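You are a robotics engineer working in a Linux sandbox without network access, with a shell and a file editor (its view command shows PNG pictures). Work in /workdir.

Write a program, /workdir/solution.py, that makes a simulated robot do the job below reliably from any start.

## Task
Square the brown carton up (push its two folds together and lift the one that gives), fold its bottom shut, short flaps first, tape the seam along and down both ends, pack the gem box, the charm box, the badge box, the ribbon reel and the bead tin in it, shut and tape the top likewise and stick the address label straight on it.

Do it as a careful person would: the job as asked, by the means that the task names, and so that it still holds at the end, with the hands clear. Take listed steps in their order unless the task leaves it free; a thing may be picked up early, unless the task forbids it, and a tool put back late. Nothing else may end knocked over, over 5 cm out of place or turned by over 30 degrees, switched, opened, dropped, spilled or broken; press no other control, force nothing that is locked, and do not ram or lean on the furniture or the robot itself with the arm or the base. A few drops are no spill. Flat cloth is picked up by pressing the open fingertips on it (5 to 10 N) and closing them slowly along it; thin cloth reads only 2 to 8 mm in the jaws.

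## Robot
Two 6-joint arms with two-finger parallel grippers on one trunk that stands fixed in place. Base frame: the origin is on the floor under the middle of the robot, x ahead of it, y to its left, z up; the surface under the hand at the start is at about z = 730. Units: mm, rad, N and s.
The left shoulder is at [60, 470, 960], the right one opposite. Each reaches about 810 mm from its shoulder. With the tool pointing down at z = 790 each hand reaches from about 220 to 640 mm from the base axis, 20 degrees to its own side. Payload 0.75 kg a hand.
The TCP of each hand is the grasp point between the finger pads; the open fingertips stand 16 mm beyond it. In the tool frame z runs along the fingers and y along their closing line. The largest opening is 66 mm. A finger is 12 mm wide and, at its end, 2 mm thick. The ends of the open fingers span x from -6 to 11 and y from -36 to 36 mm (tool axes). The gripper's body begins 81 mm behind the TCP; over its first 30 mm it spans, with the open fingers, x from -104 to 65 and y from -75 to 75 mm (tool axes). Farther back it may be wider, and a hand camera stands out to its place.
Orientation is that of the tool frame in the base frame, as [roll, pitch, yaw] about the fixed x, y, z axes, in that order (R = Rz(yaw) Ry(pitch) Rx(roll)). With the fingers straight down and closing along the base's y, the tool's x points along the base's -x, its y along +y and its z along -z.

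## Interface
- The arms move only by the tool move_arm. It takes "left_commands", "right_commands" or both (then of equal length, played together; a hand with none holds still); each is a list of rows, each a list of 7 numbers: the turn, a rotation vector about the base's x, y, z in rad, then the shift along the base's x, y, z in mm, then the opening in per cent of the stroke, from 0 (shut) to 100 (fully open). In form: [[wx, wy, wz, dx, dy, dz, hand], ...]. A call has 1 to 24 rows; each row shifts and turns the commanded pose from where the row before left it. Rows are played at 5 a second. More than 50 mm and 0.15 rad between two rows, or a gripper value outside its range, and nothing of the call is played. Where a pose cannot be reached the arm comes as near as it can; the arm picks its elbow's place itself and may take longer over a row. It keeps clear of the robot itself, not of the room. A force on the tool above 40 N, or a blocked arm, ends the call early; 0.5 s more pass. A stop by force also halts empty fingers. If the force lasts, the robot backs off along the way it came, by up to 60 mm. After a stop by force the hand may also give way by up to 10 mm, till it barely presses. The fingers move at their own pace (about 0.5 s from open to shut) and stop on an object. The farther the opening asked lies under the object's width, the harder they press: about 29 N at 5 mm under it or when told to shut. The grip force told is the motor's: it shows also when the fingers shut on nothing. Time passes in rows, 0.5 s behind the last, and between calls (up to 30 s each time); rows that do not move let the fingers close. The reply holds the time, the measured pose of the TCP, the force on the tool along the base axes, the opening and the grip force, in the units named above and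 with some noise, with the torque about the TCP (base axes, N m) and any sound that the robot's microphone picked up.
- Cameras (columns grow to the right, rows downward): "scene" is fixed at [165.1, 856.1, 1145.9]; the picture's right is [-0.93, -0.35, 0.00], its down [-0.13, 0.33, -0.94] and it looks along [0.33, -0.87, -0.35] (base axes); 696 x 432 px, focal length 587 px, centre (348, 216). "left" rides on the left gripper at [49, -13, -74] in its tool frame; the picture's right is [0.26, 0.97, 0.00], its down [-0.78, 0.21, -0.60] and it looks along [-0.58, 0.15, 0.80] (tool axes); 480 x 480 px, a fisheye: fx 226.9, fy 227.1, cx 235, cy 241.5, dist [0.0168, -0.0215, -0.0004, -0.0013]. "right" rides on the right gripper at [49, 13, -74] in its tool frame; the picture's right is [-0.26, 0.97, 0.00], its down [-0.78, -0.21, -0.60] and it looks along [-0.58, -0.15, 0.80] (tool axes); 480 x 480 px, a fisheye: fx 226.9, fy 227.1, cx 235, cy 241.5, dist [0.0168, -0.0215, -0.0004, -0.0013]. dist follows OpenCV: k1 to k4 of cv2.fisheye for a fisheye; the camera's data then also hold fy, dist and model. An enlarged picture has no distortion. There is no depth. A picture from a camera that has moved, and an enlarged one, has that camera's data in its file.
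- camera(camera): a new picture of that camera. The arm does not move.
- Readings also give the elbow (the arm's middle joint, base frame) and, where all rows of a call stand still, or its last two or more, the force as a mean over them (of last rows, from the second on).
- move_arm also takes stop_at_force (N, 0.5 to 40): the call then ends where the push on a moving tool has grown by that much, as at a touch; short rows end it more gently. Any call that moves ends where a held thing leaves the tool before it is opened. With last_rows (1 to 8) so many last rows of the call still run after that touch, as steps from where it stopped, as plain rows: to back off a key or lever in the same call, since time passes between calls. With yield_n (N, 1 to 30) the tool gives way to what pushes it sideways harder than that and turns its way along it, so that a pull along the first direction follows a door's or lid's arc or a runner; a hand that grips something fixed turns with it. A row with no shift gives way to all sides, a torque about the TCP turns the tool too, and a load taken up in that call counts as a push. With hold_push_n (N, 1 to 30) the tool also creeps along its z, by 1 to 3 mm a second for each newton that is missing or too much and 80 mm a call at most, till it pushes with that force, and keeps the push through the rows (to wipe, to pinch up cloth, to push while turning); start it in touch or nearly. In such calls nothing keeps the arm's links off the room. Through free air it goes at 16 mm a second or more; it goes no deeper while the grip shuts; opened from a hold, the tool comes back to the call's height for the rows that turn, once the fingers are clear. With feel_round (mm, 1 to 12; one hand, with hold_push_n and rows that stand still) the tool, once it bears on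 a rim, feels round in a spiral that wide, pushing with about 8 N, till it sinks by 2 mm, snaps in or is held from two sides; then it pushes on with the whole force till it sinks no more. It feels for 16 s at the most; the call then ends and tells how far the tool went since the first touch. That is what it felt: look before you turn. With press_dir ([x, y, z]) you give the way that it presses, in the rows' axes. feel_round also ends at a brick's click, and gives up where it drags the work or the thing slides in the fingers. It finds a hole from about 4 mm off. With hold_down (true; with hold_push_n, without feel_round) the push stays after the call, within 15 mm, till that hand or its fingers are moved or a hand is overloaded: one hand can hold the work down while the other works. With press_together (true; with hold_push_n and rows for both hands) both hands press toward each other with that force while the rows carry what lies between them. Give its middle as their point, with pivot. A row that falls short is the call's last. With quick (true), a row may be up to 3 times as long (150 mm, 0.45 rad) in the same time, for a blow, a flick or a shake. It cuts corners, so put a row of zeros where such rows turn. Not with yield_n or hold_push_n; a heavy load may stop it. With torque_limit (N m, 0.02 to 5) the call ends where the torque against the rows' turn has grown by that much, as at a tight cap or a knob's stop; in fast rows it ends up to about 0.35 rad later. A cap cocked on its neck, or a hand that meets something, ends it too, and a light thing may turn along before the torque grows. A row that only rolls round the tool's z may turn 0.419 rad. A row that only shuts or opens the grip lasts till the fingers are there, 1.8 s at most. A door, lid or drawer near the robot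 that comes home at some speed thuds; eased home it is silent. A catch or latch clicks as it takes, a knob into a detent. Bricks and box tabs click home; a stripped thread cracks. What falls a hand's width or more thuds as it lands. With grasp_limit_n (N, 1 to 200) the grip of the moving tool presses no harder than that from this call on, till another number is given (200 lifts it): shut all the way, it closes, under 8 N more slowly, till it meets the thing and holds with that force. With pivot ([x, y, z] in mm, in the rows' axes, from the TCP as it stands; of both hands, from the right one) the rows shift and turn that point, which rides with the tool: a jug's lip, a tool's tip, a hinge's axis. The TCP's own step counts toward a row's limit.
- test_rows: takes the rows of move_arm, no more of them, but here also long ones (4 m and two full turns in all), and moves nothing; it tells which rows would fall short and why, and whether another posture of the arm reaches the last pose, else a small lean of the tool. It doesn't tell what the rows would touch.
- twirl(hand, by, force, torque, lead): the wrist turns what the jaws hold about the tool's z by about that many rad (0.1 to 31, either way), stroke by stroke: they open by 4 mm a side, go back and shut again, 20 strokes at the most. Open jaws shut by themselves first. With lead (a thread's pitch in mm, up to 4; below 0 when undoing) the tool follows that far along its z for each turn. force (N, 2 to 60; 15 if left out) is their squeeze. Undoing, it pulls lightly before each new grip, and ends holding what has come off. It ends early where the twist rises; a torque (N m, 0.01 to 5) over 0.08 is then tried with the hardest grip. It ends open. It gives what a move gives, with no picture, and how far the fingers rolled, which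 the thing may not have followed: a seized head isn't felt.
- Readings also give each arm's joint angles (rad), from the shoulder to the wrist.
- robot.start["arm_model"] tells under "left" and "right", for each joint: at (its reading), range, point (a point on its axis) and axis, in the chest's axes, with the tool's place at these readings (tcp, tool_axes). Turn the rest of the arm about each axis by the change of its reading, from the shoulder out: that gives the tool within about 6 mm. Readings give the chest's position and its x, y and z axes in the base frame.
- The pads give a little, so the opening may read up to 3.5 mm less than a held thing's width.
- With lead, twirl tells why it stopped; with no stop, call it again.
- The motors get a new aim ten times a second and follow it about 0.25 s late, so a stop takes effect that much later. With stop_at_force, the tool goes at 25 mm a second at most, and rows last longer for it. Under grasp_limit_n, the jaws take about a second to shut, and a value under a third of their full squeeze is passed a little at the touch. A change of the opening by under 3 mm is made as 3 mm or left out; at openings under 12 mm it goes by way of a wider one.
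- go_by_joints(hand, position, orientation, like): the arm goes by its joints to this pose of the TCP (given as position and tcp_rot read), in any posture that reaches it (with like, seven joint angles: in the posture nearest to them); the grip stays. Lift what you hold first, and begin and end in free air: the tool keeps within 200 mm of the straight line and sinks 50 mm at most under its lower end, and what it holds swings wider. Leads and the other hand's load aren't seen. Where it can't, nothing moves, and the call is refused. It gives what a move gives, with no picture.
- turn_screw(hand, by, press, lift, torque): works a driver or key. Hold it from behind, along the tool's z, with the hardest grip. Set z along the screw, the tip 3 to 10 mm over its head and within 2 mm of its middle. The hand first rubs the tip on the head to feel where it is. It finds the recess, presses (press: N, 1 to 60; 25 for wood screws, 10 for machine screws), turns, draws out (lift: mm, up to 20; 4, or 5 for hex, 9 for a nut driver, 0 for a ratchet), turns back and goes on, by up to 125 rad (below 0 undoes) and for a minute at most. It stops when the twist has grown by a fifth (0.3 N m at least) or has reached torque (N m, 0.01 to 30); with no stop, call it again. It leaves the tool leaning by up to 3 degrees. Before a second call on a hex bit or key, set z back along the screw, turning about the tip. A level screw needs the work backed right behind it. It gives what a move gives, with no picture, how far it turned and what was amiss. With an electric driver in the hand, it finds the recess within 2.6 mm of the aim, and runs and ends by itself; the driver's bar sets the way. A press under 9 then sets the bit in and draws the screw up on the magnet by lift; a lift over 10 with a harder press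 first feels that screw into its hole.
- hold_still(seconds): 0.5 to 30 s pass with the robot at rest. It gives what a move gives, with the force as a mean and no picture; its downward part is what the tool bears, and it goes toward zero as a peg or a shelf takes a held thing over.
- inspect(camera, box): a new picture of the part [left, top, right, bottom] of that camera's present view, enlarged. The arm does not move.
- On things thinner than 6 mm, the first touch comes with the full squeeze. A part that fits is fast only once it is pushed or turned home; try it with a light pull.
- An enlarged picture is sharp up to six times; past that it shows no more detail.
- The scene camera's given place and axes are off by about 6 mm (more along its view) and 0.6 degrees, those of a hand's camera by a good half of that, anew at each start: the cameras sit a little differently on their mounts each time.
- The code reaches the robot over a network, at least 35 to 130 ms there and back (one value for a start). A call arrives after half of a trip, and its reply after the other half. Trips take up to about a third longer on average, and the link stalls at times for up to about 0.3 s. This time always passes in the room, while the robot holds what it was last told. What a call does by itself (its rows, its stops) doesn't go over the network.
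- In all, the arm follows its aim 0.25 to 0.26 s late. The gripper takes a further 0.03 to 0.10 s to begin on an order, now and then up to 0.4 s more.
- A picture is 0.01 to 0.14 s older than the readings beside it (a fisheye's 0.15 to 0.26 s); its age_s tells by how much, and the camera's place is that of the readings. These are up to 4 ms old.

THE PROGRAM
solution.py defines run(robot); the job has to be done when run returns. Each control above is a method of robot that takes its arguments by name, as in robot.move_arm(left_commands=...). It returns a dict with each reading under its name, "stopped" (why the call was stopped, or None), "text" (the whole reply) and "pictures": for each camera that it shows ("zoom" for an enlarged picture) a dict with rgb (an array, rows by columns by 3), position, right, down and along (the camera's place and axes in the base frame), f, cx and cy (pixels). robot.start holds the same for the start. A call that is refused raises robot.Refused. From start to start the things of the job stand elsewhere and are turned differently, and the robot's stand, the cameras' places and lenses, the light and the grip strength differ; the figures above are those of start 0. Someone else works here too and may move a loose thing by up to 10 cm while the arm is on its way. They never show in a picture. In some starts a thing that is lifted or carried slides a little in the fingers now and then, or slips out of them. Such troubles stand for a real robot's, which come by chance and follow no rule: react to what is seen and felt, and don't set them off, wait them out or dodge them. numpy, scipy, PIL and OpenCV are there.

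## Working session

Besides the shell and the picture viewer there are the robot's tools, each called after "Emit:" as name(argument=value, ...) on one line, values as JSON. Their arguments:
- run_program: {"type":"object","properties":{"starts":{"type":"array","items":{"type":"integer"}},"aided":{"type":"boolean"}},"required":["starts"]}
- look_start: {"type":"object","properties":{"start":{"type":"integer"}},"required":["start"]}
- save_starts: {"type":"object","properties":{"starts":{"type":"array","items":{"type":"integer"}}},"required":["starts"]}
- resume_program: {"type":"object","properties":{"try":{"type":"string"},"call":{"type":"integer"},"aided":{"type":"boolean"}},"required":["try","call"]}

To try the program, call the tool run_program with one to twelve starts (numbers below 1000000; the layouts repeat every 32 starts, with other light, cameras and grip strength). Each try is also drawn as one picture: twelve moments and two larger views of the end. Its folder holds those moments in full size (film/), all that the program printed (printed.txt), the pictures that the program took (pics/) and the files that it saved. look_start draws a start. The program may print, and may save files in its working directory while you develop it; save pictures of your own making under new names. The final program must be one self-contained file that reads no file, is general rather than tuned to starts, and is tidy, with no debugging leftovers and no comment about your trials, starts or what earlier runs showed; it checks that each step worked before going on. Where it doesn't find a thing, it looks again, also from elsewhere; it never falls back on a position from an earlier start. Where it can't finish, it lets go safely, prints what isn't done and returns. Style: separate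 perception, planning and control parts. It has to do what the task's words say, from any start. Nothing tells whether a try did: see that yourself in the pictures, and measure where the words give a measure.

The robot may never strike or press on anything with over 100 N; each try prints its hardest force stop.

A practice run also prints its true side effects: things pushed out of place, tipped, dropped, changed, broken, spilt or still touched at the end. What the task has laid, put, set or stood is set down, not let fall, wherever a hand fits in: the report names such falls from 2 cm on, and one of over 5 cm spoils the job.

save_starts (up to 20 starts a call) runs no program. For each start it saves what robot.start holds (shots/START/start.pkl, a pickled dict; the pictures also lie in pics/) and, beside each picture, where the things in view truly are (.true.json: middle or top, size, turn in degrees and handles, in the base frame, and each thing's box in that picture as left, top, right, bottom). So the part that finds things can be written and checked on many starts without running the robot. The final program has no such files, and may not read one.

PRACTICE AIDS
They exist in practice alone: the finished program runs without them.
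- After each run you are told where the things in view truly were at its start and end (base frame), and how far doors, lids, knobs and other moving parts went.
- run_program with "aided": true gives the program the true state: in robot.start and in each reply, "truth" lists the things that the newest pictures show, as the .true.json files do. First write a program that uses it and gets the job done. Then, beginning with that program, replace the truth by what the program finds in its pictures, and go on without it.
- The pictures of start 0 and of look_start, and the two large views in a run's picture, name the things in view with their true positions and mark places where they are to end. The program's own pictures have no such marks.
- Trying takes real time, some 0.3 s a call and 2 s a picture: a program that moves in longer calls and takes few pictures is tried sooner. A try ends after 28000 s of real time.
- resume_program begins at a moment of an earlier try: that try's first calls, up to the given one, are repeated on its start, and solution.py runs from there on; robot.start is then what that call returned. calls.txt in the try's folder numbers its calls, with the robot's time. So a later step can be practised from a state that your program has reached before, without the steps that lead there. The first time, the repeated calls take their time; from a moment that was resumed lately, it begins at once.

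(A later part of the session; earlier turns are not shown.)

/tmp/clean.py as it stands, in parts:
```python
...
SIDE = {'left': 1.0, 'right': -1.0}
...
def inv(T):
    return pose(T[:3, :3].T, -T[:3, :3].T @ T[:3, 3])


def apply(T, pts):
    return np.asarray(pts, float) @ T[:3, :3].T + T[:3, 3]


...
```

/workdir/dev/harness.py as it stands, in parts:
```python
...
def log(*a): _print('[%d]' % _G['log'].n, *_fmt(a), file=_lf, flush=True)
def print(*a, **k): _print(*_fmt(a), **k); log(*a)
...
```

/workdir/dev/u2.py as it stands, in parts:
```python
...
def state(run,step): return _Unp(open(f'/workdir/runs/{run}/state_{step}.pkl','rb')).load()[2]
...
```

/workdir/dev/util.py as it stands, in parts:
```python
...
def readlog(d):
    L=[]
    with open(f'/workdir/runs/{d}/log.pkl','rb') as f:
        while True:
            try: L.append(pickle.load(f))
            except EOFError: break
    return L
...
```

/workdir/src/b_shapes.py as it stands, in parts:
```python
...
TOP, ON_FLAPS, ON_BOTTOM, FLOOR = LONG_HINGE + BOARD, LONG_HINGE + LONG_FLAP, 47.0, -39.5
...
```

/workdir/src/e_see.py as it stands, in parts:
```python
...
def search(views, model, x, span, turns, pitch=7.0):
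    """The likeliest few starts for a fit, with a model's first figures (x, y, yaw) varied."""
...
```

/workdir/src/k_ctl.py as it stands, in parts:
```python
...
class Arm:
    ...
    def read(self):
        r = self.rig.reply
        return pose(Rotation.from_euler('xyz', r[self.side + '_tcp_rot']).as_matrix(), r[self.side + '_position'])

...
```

```bash
cd /workdir; cat src/h_plan.py
```

```text
# ---------------------------------------------------------------- planning: hand poses for the flat carton
def other(side):
    return 'right' if side == 'left' else 'left'


def above(T, height):
    return shift(0, 0, height) @ T


def drawn_back(T, length):
    return T @ shift(0, 0, -length)


def drag_pose(C, side, height):
    """Shut fingertips over one half of the flat carton at C."""
    s = SIDE[side]
    spot = (0, 60, 7.5 + height) if s > 0 else (0, -170, 10.5 + height)
    return C @ tip_at(frame((0, -s * sn(30), -cs(30)), (-s, 0, 0)), spot, (-4, 0, 16))


def ledge_pose(C, height):
    """The left fingertips over the rim of the lower layer that stands out from under the upper one."""
    return C @ tip_at(frame((sn(43), 0, -cs(43)), (1, 0, 0)), (-116.5, -10, BOARD + height))


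def ledge_way_out(C):
    return [drawn_back(ledge_pose(C, 15), 25), above(drawn_back(ledge_pose(C, 15), 25), 60)]


def fold_pose(C, wall, out=0.0):
    """The right fingertips on the fold that rises, pushing it a little ahead of the angle `wall`."""
    r = 2 * SHORT - np.interp(wall, (2, 40, 75, 100), (2, 4, 4, 8))
    y = np.interp(wall, (30, 70, 100), (9, 4, 0)) - LONG - 4 - r * cs(wall) - out
    tilt = np.interp(wall, (90, 130), (25, 40))
    return C @ tip_at(frame((0, sn(tilt), -cs(tilt)), (1, 0, 0)), (-60, y, 2 + r * sn(wall)), (7, 0, 16))


def squaring_spot(world):
    """Where the flat carton is to be squared; None if it can stay where it lies."""
    carton, solids = world.carton, world.solids(world.carton)
    body = apply(inv(carton.T), points_of(carton.solids()))

    def margins(C):
        yield apply(C, body)[:, 0].min() - world.edge + 10
        yield clearance(swept([blend(carton.T, C, t) for t in (0.5, 0.75, 1)], body), solids) + 5
        yield margin('left', [ledge_pose(C, 0), *ledge_way_out(C)], solids, hand_points(0))
        yield margin('right', [fold_pose(C, 2, 30)] + [fold_pose(C, a) for a in (2, 45, 90, 132)], solids, hand_points(40)) + 5

    here = min(margins(carton.T)) if abs(carton.x[2]) < 18 else -np.inf
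    options = by_cost(around(490, 60, 15), around(carton.x[1], 120, 15), around(0, 12, 6))
    best, least = choose([on_table(*o, carton.x[3]) for o in options], margins, 20)
    return None if here >= min(least - 10, 10) else best


# ---------------------------------------------------------------- planning: hand poses for the flaps and the tape
# K is the standing carton's middle, with x along the seam to the left and y toward the right arm.
def on_flap(half, hinge, bend, r):
    """How far out and how high a fingertip is that bears on a flap."""
    return half + BOARD / 2 - r * sn(bend) + BOARD * cs(bend), hinge + r * cs(bend) + BOARD * sn(bend)


def end_pose(K, side, inward, up, across=26.0, tilt=20.0):
    """A hand astride an end wall: the middle between its fingertips, from the short flap's hinge."""
    s = SIDE[side]
    R = frame((0, s * sn(tilt), -cs(tilt)), (-s, 0, 0))
    return K @ tip_at(R, (s * (LONG + BOARD / 2 - inward), s * across, SHORT_HINGE + up))


def short_flap_path(K, side):
    """The open hand comes from outside a short flap and lays it over with its inner finger. That leans, and bears on
    the flap's edge at first; it is led so that it always pushes on the middle, since the carton would shear."""
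    places = [(-75, 55, 26, 34), (-59, 49, 26, 34)]
    for bend in range(0, 81, 10):
        inward, up = on_flap(-BOARD / 2, 0, bend, 49)
        places.append((-inward - 34, up, np.interp(bend, (10, 35), (26, 15)), np.interp(bend, (0, 30), (34, 20))))
    return [end_pose(K, side, *place) for place in places]


def short_flap_exit(K, side):
    return [end_pose(K, side, 15, 25), end_pose(K, side, -25, 50), end_pose(K, side, -75, 55, 26, 34)]


def left_on_top(K, x, y, up):
    return K @ tip_at(frame((-sn(45), 0, -cs(45)), (0, -1, 0)), (x, y, LONG_HINGE + up))


def anvil_path(K):
    """The left hand comes astride the far long flap and sets a finger against the wall under it."""
    return [left_on_top(K, 150, -65, 90), left_on_top(K, 80, -65, 10), left_on_top(K, 80, -56, 1)]


def near_flap_pose(K, bend, out=0.0, up=0.0, x=45.0):
    y, z = on_flap(SHORT, LONG_HINGE, bend, 62 - bend / 7.5)
    return K @ tip_at(frame((0, -sn(35), -cs(35)), (1, 0, 0)), (x, y + out, z + up))


def far_flap_pose(K, bend, out=0.0, up=0.0):
    y, z = on_flap(SHORT, LONG_HINGE, bend, 55)
    return left_on_top(K, 45, -y - out, z - LONG_HINGE + up)


def hold_pose(K, up):
    """The left hand's two fingertips on the two long flaps."""
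    return left_on_top(K, 55, 0, BOARD + up)


def side_hold_pose(K, up):
    """The shut left hand on the far half of the top, out of the gun's way."""
    return K @ tip_at(rz(37) @ frame((0, sn(45), -cs(45)), (-1, 0, 0)), (-10, -50, TOP + up), (-4, 0, 16))


GUN_TAKEN = pose(frame((sn(40), 0, -cs(40)), (0, -1, 0)), (-48, -17.5, -7))
GUN_HELD = inv(pose(frame((sn(50), 0, -cs(50)), (0, -1, 0)), (-48, -17.5, -9)))


def roller_pose(K, held, s, z, lean, leeway=0):
    """The hand that holds the gun with the middle of its roller over a place of the seam; it leans less by up to
    `leeway` degrees where the arm is too short."""
    a, b = vec(-sn(lean), 0, -cs(lean)), vec(-cs(lean), 0, sn(lean))
    T = K @ pose(np.column_stack([a, b, np.cross(a, b)]), (s, 0, TOP + z)) @ shift(-Gun.ROLLER) @ inv(held)
    too_far = np.linalg.norm(drawn_back(T, HAND_LEN)[:3, 3] - shoulder('right')) > 596
    return roller_pose(K, held, s, z, lean - 1, leeway - 1) if too_far and leeway else T


# the roller's way: along the seam, above the top, and the gun's lean
UP_FAR_END = ((-160, 20, 25), (-150, -20, 5), (-140, -48, 0), (-124, -48, 0), (-124, -12, 2))
ONTO_TOP = ((-134, -12, 5), (-134, 24, 22), (-100, 24, 22), (-100, 12, 22))
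OFF_TOP = ((114, 12, 42), (120, 16, 48), (128, 12, 56), (130, 0, 62), (130, -10, 65))
DOWN_NEAR_END = ((124, -10, 65), (124, -32, 62), (124, -46, 57))
OFF_NEAR_END = ((148, -10, 50), (135, 40, 40))


def gun_path(G, solids):
    """The right hand's way down to the gun's handle, a little to its right where the room is tight; and the margin."""
    path = lambda y: [G @ shift(x, y, z) @ GUN_TAKEN for x, z in ((-20, 100), (-15, 50), (-15, 4), (0, 0))]
    aside, least = choose((0, -8, -16), lambda y: [margin('right', path(y), solids)], 12)
    return path(aside), least


def shutting_margins(world, K, rise, open_ends):
    """How well the flaps can be shut and taped where the carton has its middle at K; the short ones turn it a little."""
    body = block((-114, 114), (-79, 79), (-rise, ON_FLAPS), K)
    solids = world.solids(world.carton)
    yield K[0, 3] - world.edge - 78
    yield clearance(body.points(), solids) - 4 * open_ends
    later = K @ pose(rz(open_ends * (-6 if rise == ON_FLAPS else -3)))
    rolling = [roller_pose(later, GUN_HELD, *p, 6) for p in UP_FAR_END + ONTO_TOP + OFF_TOP + DOWN_NEAR_END + OFF_NEAR_END]
    with_gun = np.vstack([hand_points(20), apply(GUN_HELD, points_of(Gun.BODY))])
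    yield margin('right', rolling, world.solids(world.carton, world.gun), with_gun)
    shut = block((-114, 114), (-79, 79), (-rise, TOP), later)
    yield gun_path(world.gun.T @ Gun.MIDDLE, [shut])[1] + 3
    for side in SIDE if open_ends else ():
        yield margin(side, short_flap_path(K, side)[::2] + [end_pose(K, side, 15, -30), *short_flap_exit(K, side)], solids)
    yield margin('left', anvil_path(K) + [far_flap_pose(K, 0, 25), hold_pose(K, 0)], solids)
    yield margin('right', [near_flap_pose(K, 0, 25, 60), near_flap_pose(K, 0, 15), near_flap_pose(K, 90, x=-25)], solids)
    yield margin('left', [side_hold_pose(K, 60), side_hold_pose(K, 0)], solids)
    for side in SIDE if rise == ON_FLAPS else ():
        clamps = [K @ clamp_pose(side, 90, CLAMP[2, 3], *style) for style in ((27, 35), (43, 35), (43, 45))]
        yield max(margin(side, [drawn_back(T, 55), T], solids) for T in clamps) + 5


def shutting_spots(world, rise):
    options = by_cost(around(425, 70, 10), around(-60, 90, 15), around(148, 16, 4))
    return [on_table(*o, world.table + rise) for o in options]


def packing_spots(world):
    options = by_cost(around(420, 105, 15), around(30, 90, 15), around(135, 30, 7.5))
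    return [on_table(*o, world.table + ON_BOTTOM) for o in options]


# ---------------------------------------------------------------- planning: carrying and turning the carton
def kept_up(poses, body, table, height):
    """The poses, each raised so that the lowest point of a body is at a height above the table."""
    return [above(K, table + height - apply(K, body)[:, 2].min()) for K in poses]


def carrying(world, K1, lift, sides=tuple(SIDE)):
    """How to bring the carton's middle to K1 by one of its open flaps: the hand and its path."""
    carton, solids = world.carton, world.solids(world.carton)
    K0, parts = carton.K, carton.parts(carton.x)['brown'][:12]
    body = apply(inv(K0), points_of(carton.solids()))

    def plan(side, flap, turn, way, lean, along):
        end = K1 @ pose(rz(turn))
        middles = [K0, *kept_up([blend(K0, end, t) for t in np.linspace(0, 1, 9)], body, carton.x[3], lift), end]
        grip = inv(K0) @ parts[3 * flap + 1].T @ pose(frame((sn(lean), 0, -cs(lean)), (0, way, 0)), (along - 0.8 * lean, 0, 57))
        hands = [K @ grip for K in middles]
        return side, [drawn_back(hands[0], 60), *hands, drawn_back(hands[-1], 60)], middles

    def margins(option):
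        side, hands, middles = plan(*option)
        yield 2 * clearance(apply(hands[1], hand_points(40)), parts[:3 * option[1]] + parts[3 * option[1] + 3:]) + 10
        yield 2 * clearance(apply(hands[1], HAND_BODY), parts) + 10
        yield margin(side, hands)
        yield clearance(swept(hands), solids + [world.top]) + 5
        yield clearance(swept(middles[2:-1], body), solids) + 15

    options = by_cost([(side, 0) for side in sides], [(2, 0), (3, 0)], [(0, 0), (180, 0)], [(1, 0), (-1, 0)],
                      around(0, 50, 12.5), around(0, 30, 30))
    chosen, least = choose(options, margins, 25)
    return plan(*chosen)[:2], least


def clamp_pose(side, wall, level, tilt, angle):
    """An open hand astride an upright edge of the carton, at an angle to the seam; in the carton's axes."""
    s = SIDE[side]
    way = -s * vec(cs(angle), -sn(angle), 0)
    spot = s * vec(113.5 - 33 * sn(angle) - SHORT * cs(wall), 33 * cs(angle) - 78.25, 0) + level * UP
    corner = vec(7 if tilt > 0 else -4, 0, 16)
    return tip_at(frame(way, np.cross(way, UP)), spot) @ shift(corner) @ pose(ry(-tilt)) @ shift(-corner)


CLAMP = pose(rz(-28.4), (0, 0, -23))
CLAMP_STYLES = by_cost(around(35, 8, 8, 0.3) + [(52, 1.5)], [(35, 0), (45, 0.5), (55, 2)])


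class Lead:
    """The carton's way between two hands that press on opposite upright edges of it. `margins` finds the hands' ways."""

    def __init__(self, world, middles, level, lift):
        self.world, self.middles, self.level, self.lift, self.hands = world, middles, level, lift, {}

    def hand_way(self, side, tilt, angle):
        """The hand slopes down to the carton at both ends of the way, whichever side of that is up."""
        tilts = [(tilt if K[2, 2] > 0 else 35) * K[2, 2] for K in self.middles]
        return [K @ clamp_pose(side, self.world.carton.wall, self.level, t, angle) for K, t in zip(self.middles, tilts)]

    def margins(self):
        world, carton = self.world, self.world.carton
        solids, body = world.solids(carton), apply(inv(carton.K), points_of(carton.solids()))
        yield self.middles[-1][0, 3] - world.edge - 55
        yield clearance(swept(self.middles[1:], body) + self.lift * UP, solids) + 10
        for side in SIDE:
            def margins(hands):
                yield margin(side, [drawn_back(hands[0], 55), hands[0]], solids)
                yield margin(side, [hands[-1], drawn_back(hands[-1], 55)], solids + [world.top])
                yield margin(side, [hands[0], *(above(T, self.lift) for T in hands[::2]), hands[-1]], solids + [world.top])

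            self.hands[side], least = choose((self.hand_way(side, *style) for style in CLAMP_STYLES), margins, 12)
            yield least


def turning_over(world):
    """Half a turn about the line between two opposite upright edges; and its margin."""
    carton = world.carton
    K = carton.K
    body = apply(inv(K), points_of(carton.solids()))

    def lead(x, y, axis):
        middles = [blend(K @ CLAMP, on_table(x, y, axis), t) @ pose(rx(180 * t)) @ inv(CLAMP) for t in np.linspace(0, 1, 13)]
        return Lead(world, kept_up(middles, body, carton.x[3], 0), CLAMP[2, 3], 20)

    options = by_cost(around(K[0, 3] + 20, 40, 20), around(K[1, 3] + 45, 60, 30), around(100, 20, 10))
    return choose(itertools.starmap(lead, options), Lead.margins, 12)


def sliding(world, K1):
    """A way to bring the standing carton's middle to K1 without its flaps; and its margin."""
    carton = world.carton
    level, lift = (CLAMP[2, 3], 8) if carton.rise == ON_FLAPS else (15, 0)
    way = Lead(world, [blend(carton.K, K1, t) for t in np.linspace(0, 1, 7)], level, lift)
    return way, min(way.margins())


# ---------------------------------------------------------------- planning: packing
# along the seam, across it, and above the floor: all in the middle, out of the short flaps' swing
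BERTHS = {'gem box': (-24, -20, 0), 'badge box': (27, -31, 0), 'ribbon reel': (25, 43, 0),
          'bead tin': (-6, -42, 28), 'charm box': (2, 29, 29)}


def berth(K, item):
    s, across, height = BERTHS[item.name]
    return K @ pose(rz(90 * np.sign(across)), (s, across, FLOOR + height))


def item_grip(item, lean):
    """The tool's pose in an item's axes: across its width, leaning along its length."""
    along = 0.3 * (item.length - item.width) * (BERTHS[item.name][2] == 0)
    return tip_at(frame((sn(lean), 0, -cs(lean)), (0, 1, 0)), (along + 4, 0, item.height - 13))


def shaft(K, wall, bends):
    """The open carton's walls and flaps, thickened outward."""
    parts = carton_solids(K, wall, bends)
    return [block((-130, 130), (-BOARD / 2, 60), (p.low, p.high), p.T) for k, p in enumerate(parts) if k % 3 < 2]


def lowering_path(K, item, held, tilt, lean, inward, lift, nod):
    """The hand's way from above the rim to an item's berth, with the item tilted a little where that makes room.
    An item of the second row comes down beside its berth and is swung against the first row."""
    body, place = points_of(item.own_solids()), berth(K, item)
    low = kept_up([place @ pose(rx(tilt) @ ry(lean), (-inward, 0, 0))], body, place[2, 3], lift)[0]
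    pivot = pose(K[:3, :3], low[:3, 3] + 120 * UP)
    beside = pivot @ pose(ry(-4 if BERTHS[item.name][0] > 20 else 0)) @ inv(pivot) @ low
    nod = rot(np.cross(UP, shoulder('left') - K[:3, 3]), nod)
    high = pose(nod @ beside[:3, :3], low[:3, 3] + 0.4 * (K[:3, 3] - low[:3, 3]))
    high = kept_up([high], body, K[2, 3] + ON_FLAPS, 15)[0]
    way = (high, blend(high, above(beside, 60), 0.5), *(above(beside, h) for h in (60, 34, 17, 2)), low)
    return [T @ inv(held) for T in way]


def lowering(carton, item, held, packed):
    """The best such way for an item as it sits in the hand."""
    walls, hand = shaft(carton.K, carton.wall, carton.bends), hand_points(item.width + 8)
    body = apply(held, points_of(item.own_solids()))

    def room_in(option):
        way = lowering_path(carton.K, item, held, *option, 0)
        yield clearance(apply(way[-1], hand), walls)
        yield min(clearance(apply(way[-1], body), walls) + 3, clearance(apply(way[-1], hand), packed) + 6)
        yield clearance(swept(way[2:-1], hand), walls)

    lifts = [(2, 0), (7, 0.8), (12, 1.6), (16, 2.4)]
    chosen = choose(by_cost(around(0, 8, 4, 2), around(0, 10, 5), around(0, 4, 4), lifts), room_in, 6)[0]
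    ways = [lowering_path(carton.K, item, held, *chosen, nod) for nod in (0, 12, 24)]
    return choose(ways, lambda way: [margin('left', way, [ROBOT_BODY])], 20)[0]


def packing_margins(world, K, taken=None, putting=True):
    """How well an item can be taken, and the next ones put in, where the carton has its middle at K."""
    yield K[0, 3] - world.edge - 55
    body = block((-114, 114), (-79, 79), (-ON_BOTTOM, ON_FLAPS), K)
    yield clearance(body.points(), world.solids(world.carton))
    for item in [item for item in world.items if item in world.loose][:2 * putting]:
        way = lowering_path(K, item, inv(item_grip(item, 25)), 0, 0, 0, 10, 12)
        yield margin('left', way, [ROBOT_BODY])
    if taken and body.distance(taken.centre) < 150:
        yield picking(taken, world.solids(taken, world.carton) + [body])[2] - 6


def picking(item, solids):
    """The left hand's way down onto an item, the item's pose in the shut hand, and the margin."""

    def plan(yaw, lean, skew, tilt):
        grip = item_grip(item, lean)
        tip = shift(apply(grip, TIP))
        T = item.T @ pose(rz(yaw)) @ tip @ pose(rz(skew) @ rx(tilt)) @ inv(tip) @ grip
        return [drawn_back(T, 75), drawn_back(T, 25), T], inv(grip)

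    def margins(option):
        way = plan(*option)[0]
        yield 5 * clearance(apply(way[-1], np.vstack(finger_points(STROKE))), item.solids())
        yield margin('left', way + [above(way[-1], 50)], solids) + 3

    home = heading(item.T[:3, 3] - shoulder('left')) - yaw_of(item.T)
    yaws = around(home, 180, 20, 0.5) if item.disc else [(0, 0), (180, 0)]
    loose = [[(0, 0)]] * 2 if item.disc else [around(0, 24, 8), around(0, 5, 5)]
    chosen, least = choose(by_cost(yaws, around(23, 8, 8), *loose), margins, 20)
    return *plan(*chosen), least


# ---------------------------------------------------------------- planning: the label
def label_grip(yaw):
    """The tool's pose in the label's axes, with the fingertips just over its near end."""
    return tip_at(rz(yaw) @ frame((1, 0, 0), UP), (Label.HELD, -0.35 * yaw, 0))


def dipped(L, tilt):
    """A label's pose, tilted about the line at which it is held."""
    return L @ pose(ry(tilt), (Label.HELD, 0, 0)) @ shift(-Label.HELD, 0, 0)


def label_place(K, half):
    return K @ shift(0, 33 * half, TOP)


def labelling(world):
    """The right hand's yaw on the label, its tilt at the feeder and the half of the top for the label; and the margin."""
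    K, L = world.carton.K, world.label.T @ shift(world.label.hub)
    solids = world.solids() + [world.top]
    rest = world.solids(world.label, world.carton) + [world.top]

    def margins(option):
        yaw, tilt, half = option
        take, lay = dipped(L, tilt) @ label_grip(yaw), dipped(label_place(K, half), 30) @ label_grip(yaw)
        yield margin('right', [drawn_back(take, 60), take, above(take, 120)], rest, hand_points(30))
        yield margin('right', [above(lay, 90), above(lay, 8), drawn_back(above(lay, 8), 50)], rest, hand_points(26))
        yield clearance(swept([take, above(lay, 8)], HAND_BODY), solids) + 5

    options = by_cost(around(0, 50, 10), around(25, 10, 5, 0.3), [(1, 0), (-1, 0.2)])
    return choose(options, margins, 20)


def dabbing(world, place, mate):
    """A function that gives the shut left hand's pose at some height over a place along the label."""
    home = heading(place[:3, 3] - shoulder('left'))

    def dab(yaw, tilt):
        R = rz(home + yaw) @ frame((sn(tilt), 0, -cs(tilt)), (0, 1, 0))
        return lambda x, height: tip_at(R, apply(place, (x, 0, height)), (-4, 0, 16))

    def margins(option):
        at = dab(*option)
        yield margin('left', [at(42, 60), at(42, 0), at(-48, 0), at(-48, 60)], world.solids(world.carton, world.label))
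        yield clearance(apply(at(42, 0), hand_points(0)), hand_solids(mate))

    return dab(*choose(by_cost(around(0, 40, 20), around(35, 20, 10)), margins, 25)[0])
```

```bash
cd /workdir; cat src/g_route.py; cat dev/clean.py; cat dev/mk2.sh; cat dev/f9.py; ls runs | tail -15
```

```text
# ---------------------------------------------------------------- planning: ways through the room
class Stuck(Exception):
    """A step cannot be carried out."""


class Slipped(Stuck):
    """Something has left the fingers."""


REST = vec(0.1, -0.45, 2.05, 0.0, 1.2, 0.0)


def clearance(points, solids):
    return min((s.distance(points).min() for s in solids), default=999.0)


def arm_points(side, q, load):
    T, joints, _ = chain(side, q)
    under_forearm = np.linspace(joints[3], joints[2], 5) - 30 * UP
    return np.vstack([apply(T, load), under_forearm])


def hand_solids(T):
    return [block((-28, 26), (-62, 62), (-73, 16), T), block((-116, 63), (-76, 76), (-137, -70), T),
            block((-45, 45), (-45, 45), (-250, -137), T)]


def forearm(side, q):
    elbow, wrist = chain(side, q)[1][2:4]
    return block((-30, 30), (-30, 30), (0, FORE), pose(frame(wrist - elbow, np.cross(UP, wrist - elbow)), elbow))


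def raised(side, q, by):
    T = chain(side, q)[0]
    back = unit((shoulder(side) - T[:3, 3]) * (1, 1, 0))
    higher = joints_for(side, shift(by * (UP + 0.5 * back)) @ T, q)
    if higher is None or room(higher) < 0.03 or np.abs(higher - q).max() > 0.9:
        return q - vec(0, by / 450, 0, 0, 0, 0)
    return higher


def route(side, q0, q1, solids, load):
    """Postures by which an arm gets from q0 to q1 with its hand, and what it holds, clear of some solids."""
    free = lambda q: clearance(arm_points(side, q, load), solids)
    ends = free(q0), free(q1)
    wanted = np.clip(min(ends) - 3, 0, 20)
    ups = [(raised(side, q0, h), raised(side, q1, h)) for h in (70.0, 160.0)]
    ways = [[]] + [way for a, b in ups for way in ([a], [b], [a, b])]
    a, b = ups[1]
    for bend in (REST[4], 0.3):
        home = [np.r_[REST[:3], q[3], bend * np.sign(q[4]), q[5]] for q in (q0, q1)]
        ways += [[a, *home, b], [a, (a + home[0]) / 2, (b + home[1]) / 2, b]]
    tried = []
    for way in ways:
        stops = [q0, *way, q1]
        room_left = np.array([free(q) for a, b in zip(stops, stops[1:]) for q in np.linspace(a, b, 2 + int(np.abs(b - a).max() / 0.1))])
        if room_left.min() >= wanted:
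            return stops[1:]
        tried.append(((np.maximum(wanted - room_left, 0) ** 2).sum(), room_left.min(), stops[1:]))
    _, least, stops = min(tried, key=lambda t: t[0])
    if least < min(0.0, *ends) - 7:
        raise Stuck('no clear way for the %s hand' % side)
    return stops


def choose(options, margins, enough):
    """The first option whose margins are all enough, or else the one that lacks least; also its least margin."""
    best, chosen = np.inf, None
    for option in options:
        lack, least = 0.0, np.inf
        for m in margins(option):
            lack, least = lack + max(enough - m, 0) ** 3, min(least, m)
            if lack >= best:
                break
        else:
            best, chosen = lack, (option, least)
            if not lack:
                break
    return chosen


def swept(poses, points=hand_points()):
    return np.vstack([apply(T, points) for T in poses])


def margin(side, poses, solids=(), points=hand_points()):
    """How well a hand can follow a path, in mm: its clearance, with 150 mm for each rad that its joints have left."""
    joints = 150 * best_posture(side, poses)[1]
    return joints if joints < -50 else min(joints, clearance(swept(poses, points), solids))


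def by_cost(*choices):
    """All combinations from some lists of (value, cost), the cheapest first."""
    combined = sorted(itertools.product(*choices), key=lambda c: sum(cost for _, cost in c))
    return [tuple(value for value, _ in c) for c in combined]


def around(middle, reach, step, cost=1.0):
    """Values round a middle, each with a cost that grows with its distance from there."""
    return [(middle + d, cost * (d / reach) ** 2) for d in np.arange(-reach, reach + 1e-6, step)]


def aimed(side, eye, target, roll, dip=0.0):
    """The tool pose whose camera stands at `eye` and has `target` in the free part of its picture."""
    z = unit(np.asarray(target, float) - eye)
    out = unit((np.asarray(eye) - shoulder(side)) * (1, 1, 0))
    return tip_at(frame(z, np.cross(UP, out)) @ rz(roll) @ ry(dip), eye, (49, -13 * SIDE[side], -74))


def outlook(side, target, distance, rise, turn, solids, load):
    """A tool pose to look at a target from: about `rise` degrees above it, `turn` degrees round from the shoulder."""
    home = heading(shoulder(side) - target)

    def pose_for(turn, rise, distance, roll):
        eye = target + distance * rz(home + turn) @ vec(cs(rise), 0, sn(rise))
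        return aimed(side, eye, target, roll, 12)

    options = by_cost(around(turn, 60, 20, 2), around(rise, 24, 12), around(distance, 50, 50), around(0, 60, 30))
    return pose_for(*choose(options, lambda o: [margin(side, [pose_for(*o)], solids, load)], 25)[0])
import glob, re, sys
src = ''.join(open(f).read() for f in sorted(glob.glob('/workdir/src/[a-y]_*.py')))
out = ''.join(l for l in src.splitlines(True) if not re.match(r'\s*(note|log|_tr|_tg|_in)\(', l))
compile(out, 'solution.py', 'exec')
open(sys.argv[1] if len(sys.argv) > 1 else '/workdir/solution.py', 'w').write(out)
#!/bin/bash
# mk2.sh STOPSTEP [extra files]
cd /workdir/dev; stop=$1; shift; (cat /workdir/src/[a-y]_*.py harness.py "$@"; echo "_STOP = '$stop'") > /workdir/solution.py; python3 -m py_compile /workdir/solution.py
from u2 import *
r=sys.argv[1]; a,b=int(sys.argv[2]),int(sys.argv[3]); c=state(r,'tape2'); K=c.world.carton.K; print(c.world.carton.x)
for n,name,kw,rp in readlog(r):
    if a<=n<=b and 'left_position' in rp:
        c.reply=rp; o=[]
        for s in SIDE:
            T=inv(K)@c.arm[s].at; o.append('%s %s w%.0f f%s'%(s[0],np.round(apply(T,(-4,0,16))-(0,0,TOP),1),rp[s+'_width'],np.round(np.array(rp[s+'_force'])@K[:3,:3]).astype(int)))
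        print(n,name[:4],''.join(k[0] for k in kw if 'comm' in k),*o,(rp['stopped'] or '')[:30])
094_start54
094_start58
094_start63
095_start64
095_start65
095_start67
095_start70
095_start71
095_start73
095_start75
095_start76
095_start77
095_start78
095_start79
095_start80
```

```bash
cd /workdir/dev; python3 f9.py 095_start71 735 760; python3 f9.py 095_start70 700 780 | tail -50; sed -n 1,60p harness.py
```

```text
[414.44 -76.05 150.44 730.1   89.62  90.    89.57  85.27  86.7   47.  ]
735 move r l [189.5   7.2  75.9] w66 f[0 0 0] r [-37.8  31.4  75.6] w0 f[-1 -1  3] 
736 move l l [ 53.9 -51.4 168.4] w66 f[14 -4 -4] r [-37.5  31.7  74.6] w0 f[-1 -1  4] 
737 hold  l [ 54.2 -49.6 168.9] w66 f[15 -4 -4] r [-37.5  31.8  74.5] w0 f[ 0 -1  3] 
739 move l l [ 97.3  22.2 174.3] w66 f[-10   8   1] r [-37.4  31.8  74.2] w0 f[0 0 3] 
740 hold  l [ 97.   20.7 174.8] w66 f[-6  4 -2] r [-37.6  32.   73.9] w0 f[0 0 3] 
742 move r l [ 97.   20.7 175. ] w66 f[-5  3 -2] r [-38.4  31.3  66.9] w0 f[ 8 13  2] 
743 move l l [40.9 30.6 89.1] w66 f[-2  1  4] r [-38.6  31.   66.8] w0 f[ 7 12  2] 
744 move r l [41.  30.8 86.9] w66 f[ 1 -1  3] r [-39.7  30.3  67.4] w0 f[ 9 12  1] 
745 move r l [41.  30.7 86.7] w66 f[2 0 2] r [-40.7  31.1  68.4] w0 f[5 8 2] 
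746 move r l [41.1 30.6 86.5] w66 f[1 0 2] r [-40.6  29.5  68.3] w0 f[6 9 2] 
747 move r l [41.5 30.7 85.8] w66 f[2 0 1] r [-39.9  30.4   8.2] w0 f[4 8 5] 
748 move l l [41.  31.9 14.1] w0 f[-3  2  4] r [-40.   30.3   8.1] w0 f[4 8 5] 
749 move l l [40.4 30.3  6.1] w0 f[ 6 -5 22] r [-40.4  30.5   7.8] w0 f[4 7 5] 
750 move r l [40.  30.5  5.9] w0 f[ 5 -5 22] r [-39.2  29.9   9.8] w25 f[4 8 6] 
751 move r l [38.2 30.6  5.1] w0 f[ 3 -2 18] r [-48.6  27.   10.4] w26 f[20 17 -2] 
752 move r l [25.1 25.6 20.1] w0 f[1 0 0] r [-66.6  20.6  34.3] w26 f[ -6 -11  -4] stopped in row 2 (right hand):
753 move l l [25.  25.9 20.4] w15 f[-2  0  2] r [-66.9  21.3  33.7] w30 f[-5 -9 -3] 
754 move r l [25.1 26.  20.2] w15 f[-1  2  1] r [-64.8  22.2  27.4] w45 f[ 0  0 -6] 
755 move l l [ 41.2   7.7 128.3] w15 f[-9  4 -4] r [-64.8  22.   27.8] w45 f[ 1  0 -7] 
756 move r l [ 41.3   7.4 128.4] w15 f[-9  4 -5] r [-69.6  17.7  96.3] w46 f[ 7 11 -2] 
757 go_b  l [ 45.3   6.1 120.6] w15 f[-6  3  1] r [-69.6  17.2  99.1] w46 f[ 8 12 -2] 
758 move l l [ 176.8 -403.9  340. ] w15 f[-7 -3  3] r [-69.4  17.4  99.3] w46 f[ 6  9 -3] 
759 go_b  l [ 177.6 -404.   340. ] w15 f[-7 -3  2] r [-68.1  21.1  68.1] w46 f[ -7 -10  -3] 
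760 move r l [ 177.9 -404.   339.5] w15 f[-5 -2  2] r [-179.2  218.6  341.8] w45 f[-7 -7  2] 
[426.44 -72.04 149.08 729.52  88.05  90.    89.6   89.27  89.79  47.  ]
700 hold  l [127.7 -10.3 158.9] w66 f[-13   9   2] r [-170.8  218.7  362.6] w26 f[-2 -2  0] 
702 move r l [128.  -10.4 158.9] w66 f[-11   7   2] r [ 19.8 171.1 122.6] w66 f[-2  0  5] 
703 hold  l [128.1 -10.3 158.9] w66 f[-10   8   1] r [ 19.3 171.1 121.7] w66 f[-3  1  4] 
705 move l l [ 45.   -0.2 157.7] w66 f[ 16 -10  -5] r [ 19.4 171.3 121.3] w66 f[-1 -1  5] 
706 hold  l [ 44.7  -0.1 157.5] w66 f[ 17 -10  -4] r [ 19.6 171.5 120.8] w66 f[-2  0  4] 
708 move r l [ 44.5  -0.1 157.7] w66 f[16 -9 -4] r [-38.6 170.5 120.4] w66 f[ 3  7 -2] 
709 hold  l [ 44.4  -0.1 157.8] w66 f[ 15 -10  -5] r [-38.9 169.9 120.8] w66 f[ 4  8 -1] 
711 hold  l [ 44.   -0.2 158.1] w66 f[13 -8 -3] r [-39.6 169.6 121.5] w66 f[ 3  6 -2] 


# ================================================================ DEVELOPMENT ONLY
import pickle as _pk, sys as _sys, glob as _glob, traceback as _tb, os as _os, time as _time
np.set_printoptions(precision=1, suppress=True, linewidth=200, legacy='1.25')
_NAMES = {'carton': 'brown carton', 'tape gun': 'red tape gun'}
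_print = print
_lf = open('log.txt', 'w')
def _fmt(a): return [round(float(x), 2) if isinstance(x, float) else x for x in a]
def log(*a): _print('[%d]' % _G['log'].n, *_fmt(a), file=_lf, flush=True)
def print(*a, **k): _print(*_fmt(a), **k); log(*a)
note = print
def _trace(e): return '[%d] ' % _G['log'].n + ' '.join('%s:%d' % (f.name, f.lineno) for f in _tb.extract_tb(e.__traceback__)[1:] if f.name not in ('_play', 'g'))
_STEPNAMES = 'survey square stand tape turn pack tape2 label'.split()
class _Log:
    def __init__(self, robot):
        self._r = robot; self.Refused = robot.Refused; self.start = robot.start; self.n = 0; self.truth = {}; self.fresh = {}; self.last = robot.start
        self._f = open('log.pkl', 'wb'); self._put('start', {}, robot.start)
    def _put(self, name, kw, r):
        d = {k: v for k, v in r.items() if k != 'pictures'}
        d['pictures'] = {c: {k: v for k, v in p.items() if k != 'rgb'} for c, p in r.get('pictures', {}).items()}
        _pk.dump((self.n, name, kw, d), self._f); self._f.flush()
        if r.get('pictures'):
            self.fresh = {t['name']: t for t in r.get('truth', [])}; self.truth.update(self.fresh)
    def __getattr__(self, name):
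        f = getattr(self._r, name)
        def g(**kw):
            r = f(**kw); self.n += 1; self._put(name, kw, r)
            if r['stopped'] or 'out of reach' in r['text']: print('   [%d] STOP' % self.n, (r['stopped'] or [l for l in r['text'].split('\n') if 'reach' in l][0]).split('; the commanded')[0][:130], _where())
            for l in r['text'].split('\n'):
                if l.startswith('heard'): (log if set(l[7:].replace(',', ' ').split()) <= {'rip', 'snap'} else print)('   [%d]' % self.n, l, _where()[-30:])
            return r
        return g
def _where(): return '<' + ' '.join('%s:%d' % (f.name, f.lineno) for f in _tb.extract_stack() if f.name in _JOBFUNS and f.name != 'persist')[-70:] + '>'
_JOBFUNS = {n for n, f in list(globals().items()) if callable(f) and hasattr(f, '__code__') and f.__code__.co_varnames[:1] == ('crew',)} | {'go', 'touch', 'settle'}
_G = {}
def _flaps(T): return ' '.join('%s=%.0f' % (''.join(w[0] for w in n.split()[2:]).upper(), t['now']) for n, t in sorted(T.items()) if 'now' in t and n.startswith('brown'))
_sighted = sighted
def sighted(thing, views, world, anywhere=True):
    ok = _sighted(thing, views, world, anywhere); log = _G['log']; T = log.truth
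    if len(views) > 20 and ok: return ok
    if not ok: globals()['log']('NOT SEEN', thing.name); return ok
    t = T.get(_NAMES.get(thing.name, thing.name)); m = thing.match; extra = ''
    if t and thing.name == 'carton':
        c = thing.parts(thing.x)['brown']; extra = 'err %s %.1f | %s' % (min((s.T[:3, 3] - t['centre'] for s in c[::3]), key=np.linalg.norm), wrap(thing.x[2] - t['yaw'], 90), _flaps(T))
    elif t: extra = 'err %s %.1f' % (thing.x[:2] - t['centre'][:2], wrap(thing.x[2] - t['yaw'], 90))
    globals()['log'](thing.name, np.round(thing.x).astype(int), '%.2f' % m.share, extra)
    return ok
def _zoom(p, half=150):
    v = View(_G['log'].start['pictures']['scene'] if 'scene' in _G['log'].start.get('pictures', {}) else _G['log'].camera(camera='scene')['pictures']['scene']); c = v.project(p); r = half * v.f[0] / np.linalg.norm(v.eye - p)
    return _G['log'].inspect(camera='scene', box=[int(max(0, c[0] - r)), int(max(0, c[1] - r)), int(min(696, c[0] + r)), int(min(432, c[1] + r))])
def _tr(tag=''):
    log = _G['log']; log.camera(camera='scene'); c = log.fresh.get('brown carton', {}); globals()['log'](tag, c.get('centre'), c.get('yaw'), c.get('tilt'), _flaps(log.fresh))
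_TG = False
def _tg(K, held, path):
    if not _TG or (path[-1][0] < 100 and path[-1][0] != -124): return
    log = _G['log']; arm = _G['crew'].arm['right']; log.camera(camera='scene'); T = log.fresh; g = T.get('red tape gun'); c = T.get('brown carton')
    if g and c:
        G = arm.at @ held
        globals()['log']('      TG gun', (np.array(g['centre']) - G[:3, 3]) @ K[:3, :3], {k: v for k, v in g.items() if k in ('yaw', 'tilt')}, 'lean %.0f' % (90 - np.degrees(np.arcsin(-G[2, 0]))), 'carton', apply(inv(K), c['centre']), c['yaw'], c.get('tilt'))
```

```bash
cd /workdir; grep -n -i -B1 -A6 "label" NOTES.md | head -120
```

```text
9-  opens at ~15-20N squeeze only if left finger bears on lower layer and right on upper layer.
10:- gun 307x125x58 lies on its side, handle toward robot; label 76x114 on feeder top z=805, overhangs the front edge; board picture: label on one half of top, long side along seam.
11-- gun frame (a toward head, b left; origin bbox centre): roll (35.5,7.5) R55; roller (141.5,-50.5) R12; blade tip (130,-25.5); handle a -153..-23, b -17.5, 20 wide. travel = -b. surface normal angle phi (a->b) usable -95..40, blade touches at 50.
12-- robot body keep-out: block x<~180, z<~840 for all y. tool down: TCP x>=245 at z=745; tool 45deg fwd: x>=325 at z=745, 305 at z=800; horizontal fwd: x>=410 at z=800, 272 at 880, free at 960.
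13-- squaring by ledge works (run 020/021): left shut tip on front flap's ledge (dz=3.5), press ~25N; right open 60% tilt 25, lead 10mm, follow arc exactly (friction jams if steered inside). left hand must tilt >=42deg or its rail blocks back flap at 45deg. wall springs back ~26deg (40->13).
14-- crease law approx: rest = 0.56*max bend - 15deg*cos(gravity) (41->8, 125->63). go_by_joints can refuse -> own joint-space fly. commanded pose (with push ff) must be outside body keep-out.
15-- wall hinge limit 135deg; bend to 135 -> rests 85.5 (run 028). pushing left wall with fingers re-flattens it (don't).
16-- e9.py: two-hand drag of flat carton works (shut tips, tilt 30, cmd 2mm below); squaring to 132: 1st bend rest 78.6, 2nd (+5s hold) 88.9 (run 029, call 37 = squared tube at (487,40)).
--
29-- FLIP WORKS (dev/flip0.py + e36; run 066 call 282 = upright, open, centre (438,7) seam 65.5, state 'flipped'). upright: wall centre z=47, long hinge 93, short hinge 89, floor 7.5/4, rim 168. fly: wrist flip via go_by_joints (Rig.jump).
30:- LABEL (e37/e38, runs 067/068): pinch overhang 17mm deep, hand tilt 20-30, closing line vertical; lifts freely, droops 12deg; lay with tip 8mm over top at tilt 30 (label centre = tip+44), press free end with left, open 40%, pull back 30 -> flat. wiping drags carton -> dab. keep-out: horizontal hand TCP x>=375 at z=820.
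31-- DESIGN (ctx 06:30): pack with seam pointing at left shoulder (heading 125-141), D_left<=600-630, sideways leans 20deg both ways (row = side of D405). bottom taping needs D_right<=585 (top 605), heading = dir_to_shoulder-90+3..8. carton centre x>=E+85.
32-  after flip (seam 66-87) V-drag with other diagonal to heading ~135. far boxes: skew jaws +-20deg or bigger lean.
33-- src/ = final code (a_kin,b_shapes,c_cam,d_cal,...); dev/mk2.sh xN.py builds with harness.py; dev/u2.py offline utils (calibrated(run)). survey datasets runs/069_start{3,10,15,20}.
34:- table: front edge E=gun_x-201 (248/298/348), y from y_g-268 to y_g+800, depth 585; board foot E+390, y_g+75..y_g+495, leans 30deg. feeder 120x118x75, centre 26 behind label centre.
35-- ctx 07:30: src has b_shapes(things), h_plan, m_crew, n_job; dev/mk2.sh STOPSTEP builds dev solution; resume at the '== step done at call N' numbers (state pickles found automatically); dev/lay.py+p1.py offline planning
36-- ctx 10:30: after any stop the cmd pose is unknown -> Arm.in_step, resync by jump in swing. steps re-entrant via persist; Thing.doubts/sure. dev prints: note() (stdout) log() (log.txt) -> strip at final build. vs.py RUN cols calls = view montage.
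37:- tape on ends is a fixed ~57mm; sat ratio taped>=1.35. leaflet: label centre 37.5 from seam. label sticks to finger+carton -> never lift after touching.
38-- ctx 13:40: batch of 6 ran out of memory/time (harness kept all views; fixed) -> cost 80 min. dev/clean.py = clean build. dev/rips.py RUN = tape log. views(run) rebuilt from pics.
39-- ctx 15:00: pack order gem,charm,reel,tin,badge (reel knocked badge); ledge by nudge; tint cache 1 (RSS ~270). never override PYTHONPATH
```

```bash
cd /workdir/dev; cat > f10.py <<'E'
from u2 import *
import re
for r in sys.argv[1:]:
    try: c=state(r,'tape2')
    except Exception as e: print(r,'no'); continue
    K=c.world.carton.K
    L=open('/workdir/runs/%s/log.txt'%r).read()
    m=re.search(r'\[(\d+)\] laid',L)
    if not m: print(r,'nolaid'); continue
    a=int(m.group(1)); print(r, re.findall(r'\] +label .*',L))
    for n,name,kw,rp in readlog(r):
        if a+2<=n<=a+5 and 'left_position' in rp:
            c.reply=rp; o=[]
            for s in SIDE:
                T=inv(K)@c.arm[s].at; o.append('%s %s w%.0f f%s'%(s[0],np.round(apply(T,(-4,0,16))-(0,0,TOP),1),rp[s+'_width'],np.round(np.array(rp[s+'_force'])@K[:3,:3]).astype(int)))
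            print('  ',n,*o,(rp['stopped'] or '')[:30])
E
python3 f10.py 095_start{64,65,67,70,71,73,75,77,78,79}; grep -n "class Label" -A45 ../src/b_shapes.py
```

```text
095_start64 ['] label [ 534.3 -497.     5.5] shares [ 8.5  9.3  9.4  9.   9.5 10.   9.7 10. ]', '] label -30.0 25.0 1 25.32', ']    label [-2.5  1.5  0.1 16.6] 0.89', ']    label on top [-2.6 33.1 -0.2]']
   656 l [41.7 30.4  5.8] w0 f[11 -7 24] r [-40.8  37.4   8.6] w0 f[3 6 3] 
   657 l [41.3 30.5  5.6] w0 f[11 -7 24] r [-37.9  36.8  12.4] w25 f[-1  1  4] 
   658 l [41.2 30.6  5.6] w0 f[11 -6 21] r [-68.7  37.2  20.6] w26 f[9 9 3] 
   659 l [41.2 30.7  5.6] w0 f[10 -7 24] r [-98.5  37.9  78.6] w26 f[ 0 -2 -4] 
095_start65 ['] label [ 514.2 -443.6   -0.3] shares [9.8 9.6 9.7 9.5 9.5 9.1 9.1 9.9]', '] label -10.0 25.0 1 22.63', ']    label [-3.  -0.3  1.3 17.1] 0.96', ']    label on top [-3.5 29.7  0.1]']
   667 l [42.4 32.   5.8] w0 f[ 3 -3 21] r [-40.7  29.1   6.3] w0 f[5 7 2] 
   668 l [42.3 32.1  5.7] w0 f[ 6 -3 22] r [-38.2  27.4   9.8] w26 f[ 9 12  5] 
   669 l [42.3 32.1  5.6] w0 f[ 6 -5 22] r [-69.8  30.5  19.1] w26 f[11 12  3] 
   670 l [42.3 32.1  5.6] w0 f[ 7 -4 21] r [-98.2  34.3  77.7] w26 f[11 12 -1] 
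095_start67 ['] label [ 591.  -507.3   23.8] shares [ 9.1  8.8  9.9  9.1 10.   8.6  9.8  9.7]', '] label -30.0 25.0 1 25.64', ']    label [-2.4 -1.   0.4 15.7] 0.93', ']    label on top [-3.1 33.2  0. ]']
   684 l [40.4 33.9  8. ] w0 f[ 8 -4 20] r [-40.5  39.7   9.2] w0 f[4 7 5] 
   685 l [40.3 34.   7.9] w0 f[ 8 -4 22] r [-38.1  37.7  13.4] w25 f[5 8 9] 
   686 l [40.3 34.1  7.9] w0 f[ 8 -4 22] r [-69.7  40.1  20.2] w26 f[10  9  3] 
   687 l [40.3 34.1  7.9] w0 f[ 8 -4 22] r [-98.9  43.5  77.6] w26 f[ 1  0 -6] 
095_start70 ['] label [ 464.2 -439.3   -0.1] shares [ 9.6  9.2 10.   9.8  9.5  9.8  9.  10. ]', '] label -20.0 30.0 1 18.91', ']    label [-0.4 -0.8  0.1 16.8] 0.88', ']    label on top [-6.7 33.5  0. ]']
   678 l [39.4 33.6 12.3] w0 f[-1 -1  3] r [-45.7  36.1   9.3] w0 f[ 9 12  4] 
   679 l [39.1 35.   6.1] w0 f[ 6 -3 21] r [-45.9  36.    9.2] w0 f[ 7 10  4] 
   680 l [39.  35.7  6.1] w0 f[ 6 -3 20] r [-44.3  35.4  11.9] w25 f[-1 -3  3] 
   681 l [38.9 35.9  6.1] w0 f[ 5 -3 19] r [-74.8  35.1  20. ] w26 f[11 14  2] 
095_start71 ['] label [ 559.  -561.1   21.9] shares [8.8 8.9 9.3 9.1 9.4 9.5 9.1 9.4]', '] label -10.0 25.0 1 22.61', ']    label [-2.5  1.  -0.2 17.7] 0.81']
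   749 l [40.4 30.3  6.1] w0 f[ 6 -5 22] r [-40.4  30.5   7.8] w0 f[4 7 5] 
   750 l [40.  30.5  5.9] w0 f[ 5 -5 22] r [-39.2  29.9   9.8] w25 f[4 8 6] 
   751 l [38.2 30.6  5.1] w0 f[ 3 -2 18] r [-48.6  27.   10.4] w26 f[20 17 -2] 
   752 l [25.1 25.6 20.1] w0 f[1 0 0] r [-66.6  20.6  34.3] w26 f[ -6 -11  -4] stopped in row 2 (right hand):
095_start73 ['] label [ 414.5 -431.6   -9.2] shares [8.7 9.1 9.6 9.5 9.8 8.7 9.4 9.9]', '] label -30.0 35.0 1 18.14', ']    label [-1.1 -1.4 -0.8 14.8] 0.95', ']    label on top [-4.6 33.1  0.4]']
   696 l [41.3 32.7  6.7] w0 f[ 6 -2 20] r [-44.4  41.4   8.7] w0 f[3 3 3] 
   697 l [41.2 32.7  6.5] w0 f[ 7 -4 18] r [-41.8  40.6  12.1] w25 f[-2  1  2] 
   698 l [41.1 32.8  6.5] w0 f[ 6 -4 20] r [-72.4  41.9  21.7] w26 f[10  9  3] 
   699 l [41.1 32.8  6.5] w0 f[ 7 -3 19] r [-103.7   42.    82.7] w26 f[ 1  0 -7] 
095_start75 ['] label [ 577.6 -502.8   10.6] shares [ 8.1  9.2  9.3  8.2  9.4 10.   9.7  9.8]', '] label -30.0 25.0 1 25.62', ']    label [ 0.9  2.6  0.2 17.9] 0.79', ']    label on top [-4.2 32.8  0.6]']
   750 l [39.1 31.4  6. ] w0 f[ 4 -2 18] r [-43.9  35.9   9.9] w0 f[4 6 4] 
   751 l [38.7 31.4  5.8] w0 f[ 2 -1 18] r [-41.4  34.5  13. ] w25 f[4 6 7] 
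   752 l [38.6 31.4  5.8] w0 f[ 4 -2 18] r [-73.3  37.   20. ] w26 f[ 9 10  3] 
   753 l [38.5 31.4  5.8] w0 f[ 3 -1 19] r [-103.9   36.9   78.5] w26 f[ 1  0 -5] 
095_start77 ['] label [ 509.8 -411.6    0.2] shares [ 6.5  9.2  9.4  9.  10.   9.9  9.7 10. ]', '] label -30.0 35.0 1 17.18', ']    label [ 0.9 -0.6 -0.2 14.8] 0.96', ']    label on top [-3.3 33.6  0.3]']
   1093 l [42.7 31.7  7.9] w0 f[10 -6 23] r [-44.7  38.6  10.7] w0 f[4 5 4] 
   1094 l [41.7 31.5  8. ] w0 f[ 9 -6 21] r [-43.6  35.8  13.8] w25 f[-4 -3  3] 
   1095 l [41.6 31.6  8. ] w0 f[10 -6 22] r [-73.3  39.6  22.2] w26 f[14 11  3] 
   1096 l [41.6 31.6  8. ] w0 f[ 9 -5 22] r [-105.3   39.9   81. ] w26 f[15 13  2] 
095_start78 ['] label [ 468.4 -437.4   -0.2] shares [ 9.   9.   9.   9.1  9.5 10.   8.9 10. ]', '] label -10.0 25.0 1 19.62', ']    label [-0.7 -0.3  1.1 19.6] 0.83', ']    label on top [-5.4 33.4  0.2]']
   726 l [36.8 32.9  5.4] w0 f[ 5 -3 20] r [-44.6  31.8   7.9] w0 f[ 8 14  5] 
   727 l [36.3 32.8  5.3] w0 f[ 4 -2 19] r [-42.8  30.9  11. ] w26 f[ 9 14  6] 
   728 l [35.8 32.7  5.4] w0 f[ 4 -3 20] r [-73.   32.3  19.4] w26 f[14 17  4] 
   729 l [35.7 32.8  5.4] w0 f[ 3 -2 18] r [-105.3   33.6   80.7] w26 f[6 8 1] 
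095_start79 ['] label [ 472.  -540.7   -0.2] shares [ 9.4  9.8  9.1  8.7 10.   8.6  8.4 10. ]', '] label -30.0 25.0 1 21.54', ']    label [-0.   0.2 -0.7 16.4] 0.66', ']    label on top [-4.1 31.8  0.4]']
   774 l [37.1 31.8  5.7] w0 f[ 0  0 18] r [-43.3  37.7   9.1] w0 f[7 9 5] 
   775 l [36.9 31.9  5.6] w0 f[ 0  0 18] r [-40.8  36.   12.9] w25 f[3 5 6] 
   776 l [36.8 31.9  5.6] w0 f[-1  0 17] r [-72.5  38.3  19.5] w26 f[10  9  3] 
   777 l [36.9 31.9  5.6] w0 f[ 0  1 18] r [-103.    38.8   76.4] w26 f[ 1  1 -6] 
202:class Label(Thing):
203-    """The address label on its feeder, with x along its length. It is held at the place HELD of that axis."""
204-    name, colour, hub, size, share = 'address label', 'white', vec(0, 0, 75), 90, 0.65
205-    HALF, HELD = vec(57, 38), -40.0
206-    half, laid = 1, False
207-
208-    def parts_at(self, L):
209-        return {'white': [block(*np.outer(self.HALF, (-1, 1)), (-0.2, 0), L)]}
210-
211-    def parts(self, x):
212-        return self.parts_at(on_table(*x) @ shift(self.hub))
213-
214-    def drooping(self, L, droop):
215-        """Its free part, bent down by so many degrees in all."""
216-        piece, T, solids = (self.HALF[0] - self.HELD) / 3, L @ shift(self.HELD, 0, 0), []
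217-        for share in (0.5, 0.35, 0.15):
218-            T = T @ pose(ry(share * droop))
219-            solids.append(block((0, piece), self.HALF[1] * vec(-1, 1), (-0.2, 0), T))
220-            T = T @ shift(piece, 0, 0)
221-        return solids
222-
223-    def own_solids(self):
224-        return self.drooping(np.eye(4), 20)
225-
226-    def solids(self):
227-        return [block((-33, 86), (-60, 60), (0, 75), self.T)]
228-
229-
230-class Carton(Thing):
231-    """Its further figures are the angle between its walls, the bends of the four flaps that are to be shut next, and
232-    the height of its middle when it stands. While it lies that height is 0, and its place is that of its front wall."""
233-    name, colour, size, span = 'carton', 'brown', 240, 68
234-    pinch = 18.0
235-
236-    @property
237-    def wall(self):
238-        return self.x[4]
239-
240-    @property
241-    def bends(self):
242-        return self.x[5:9]
243-
244-    @property
245-    def rise(self):
246-        return round(self.x[9])
247-
```

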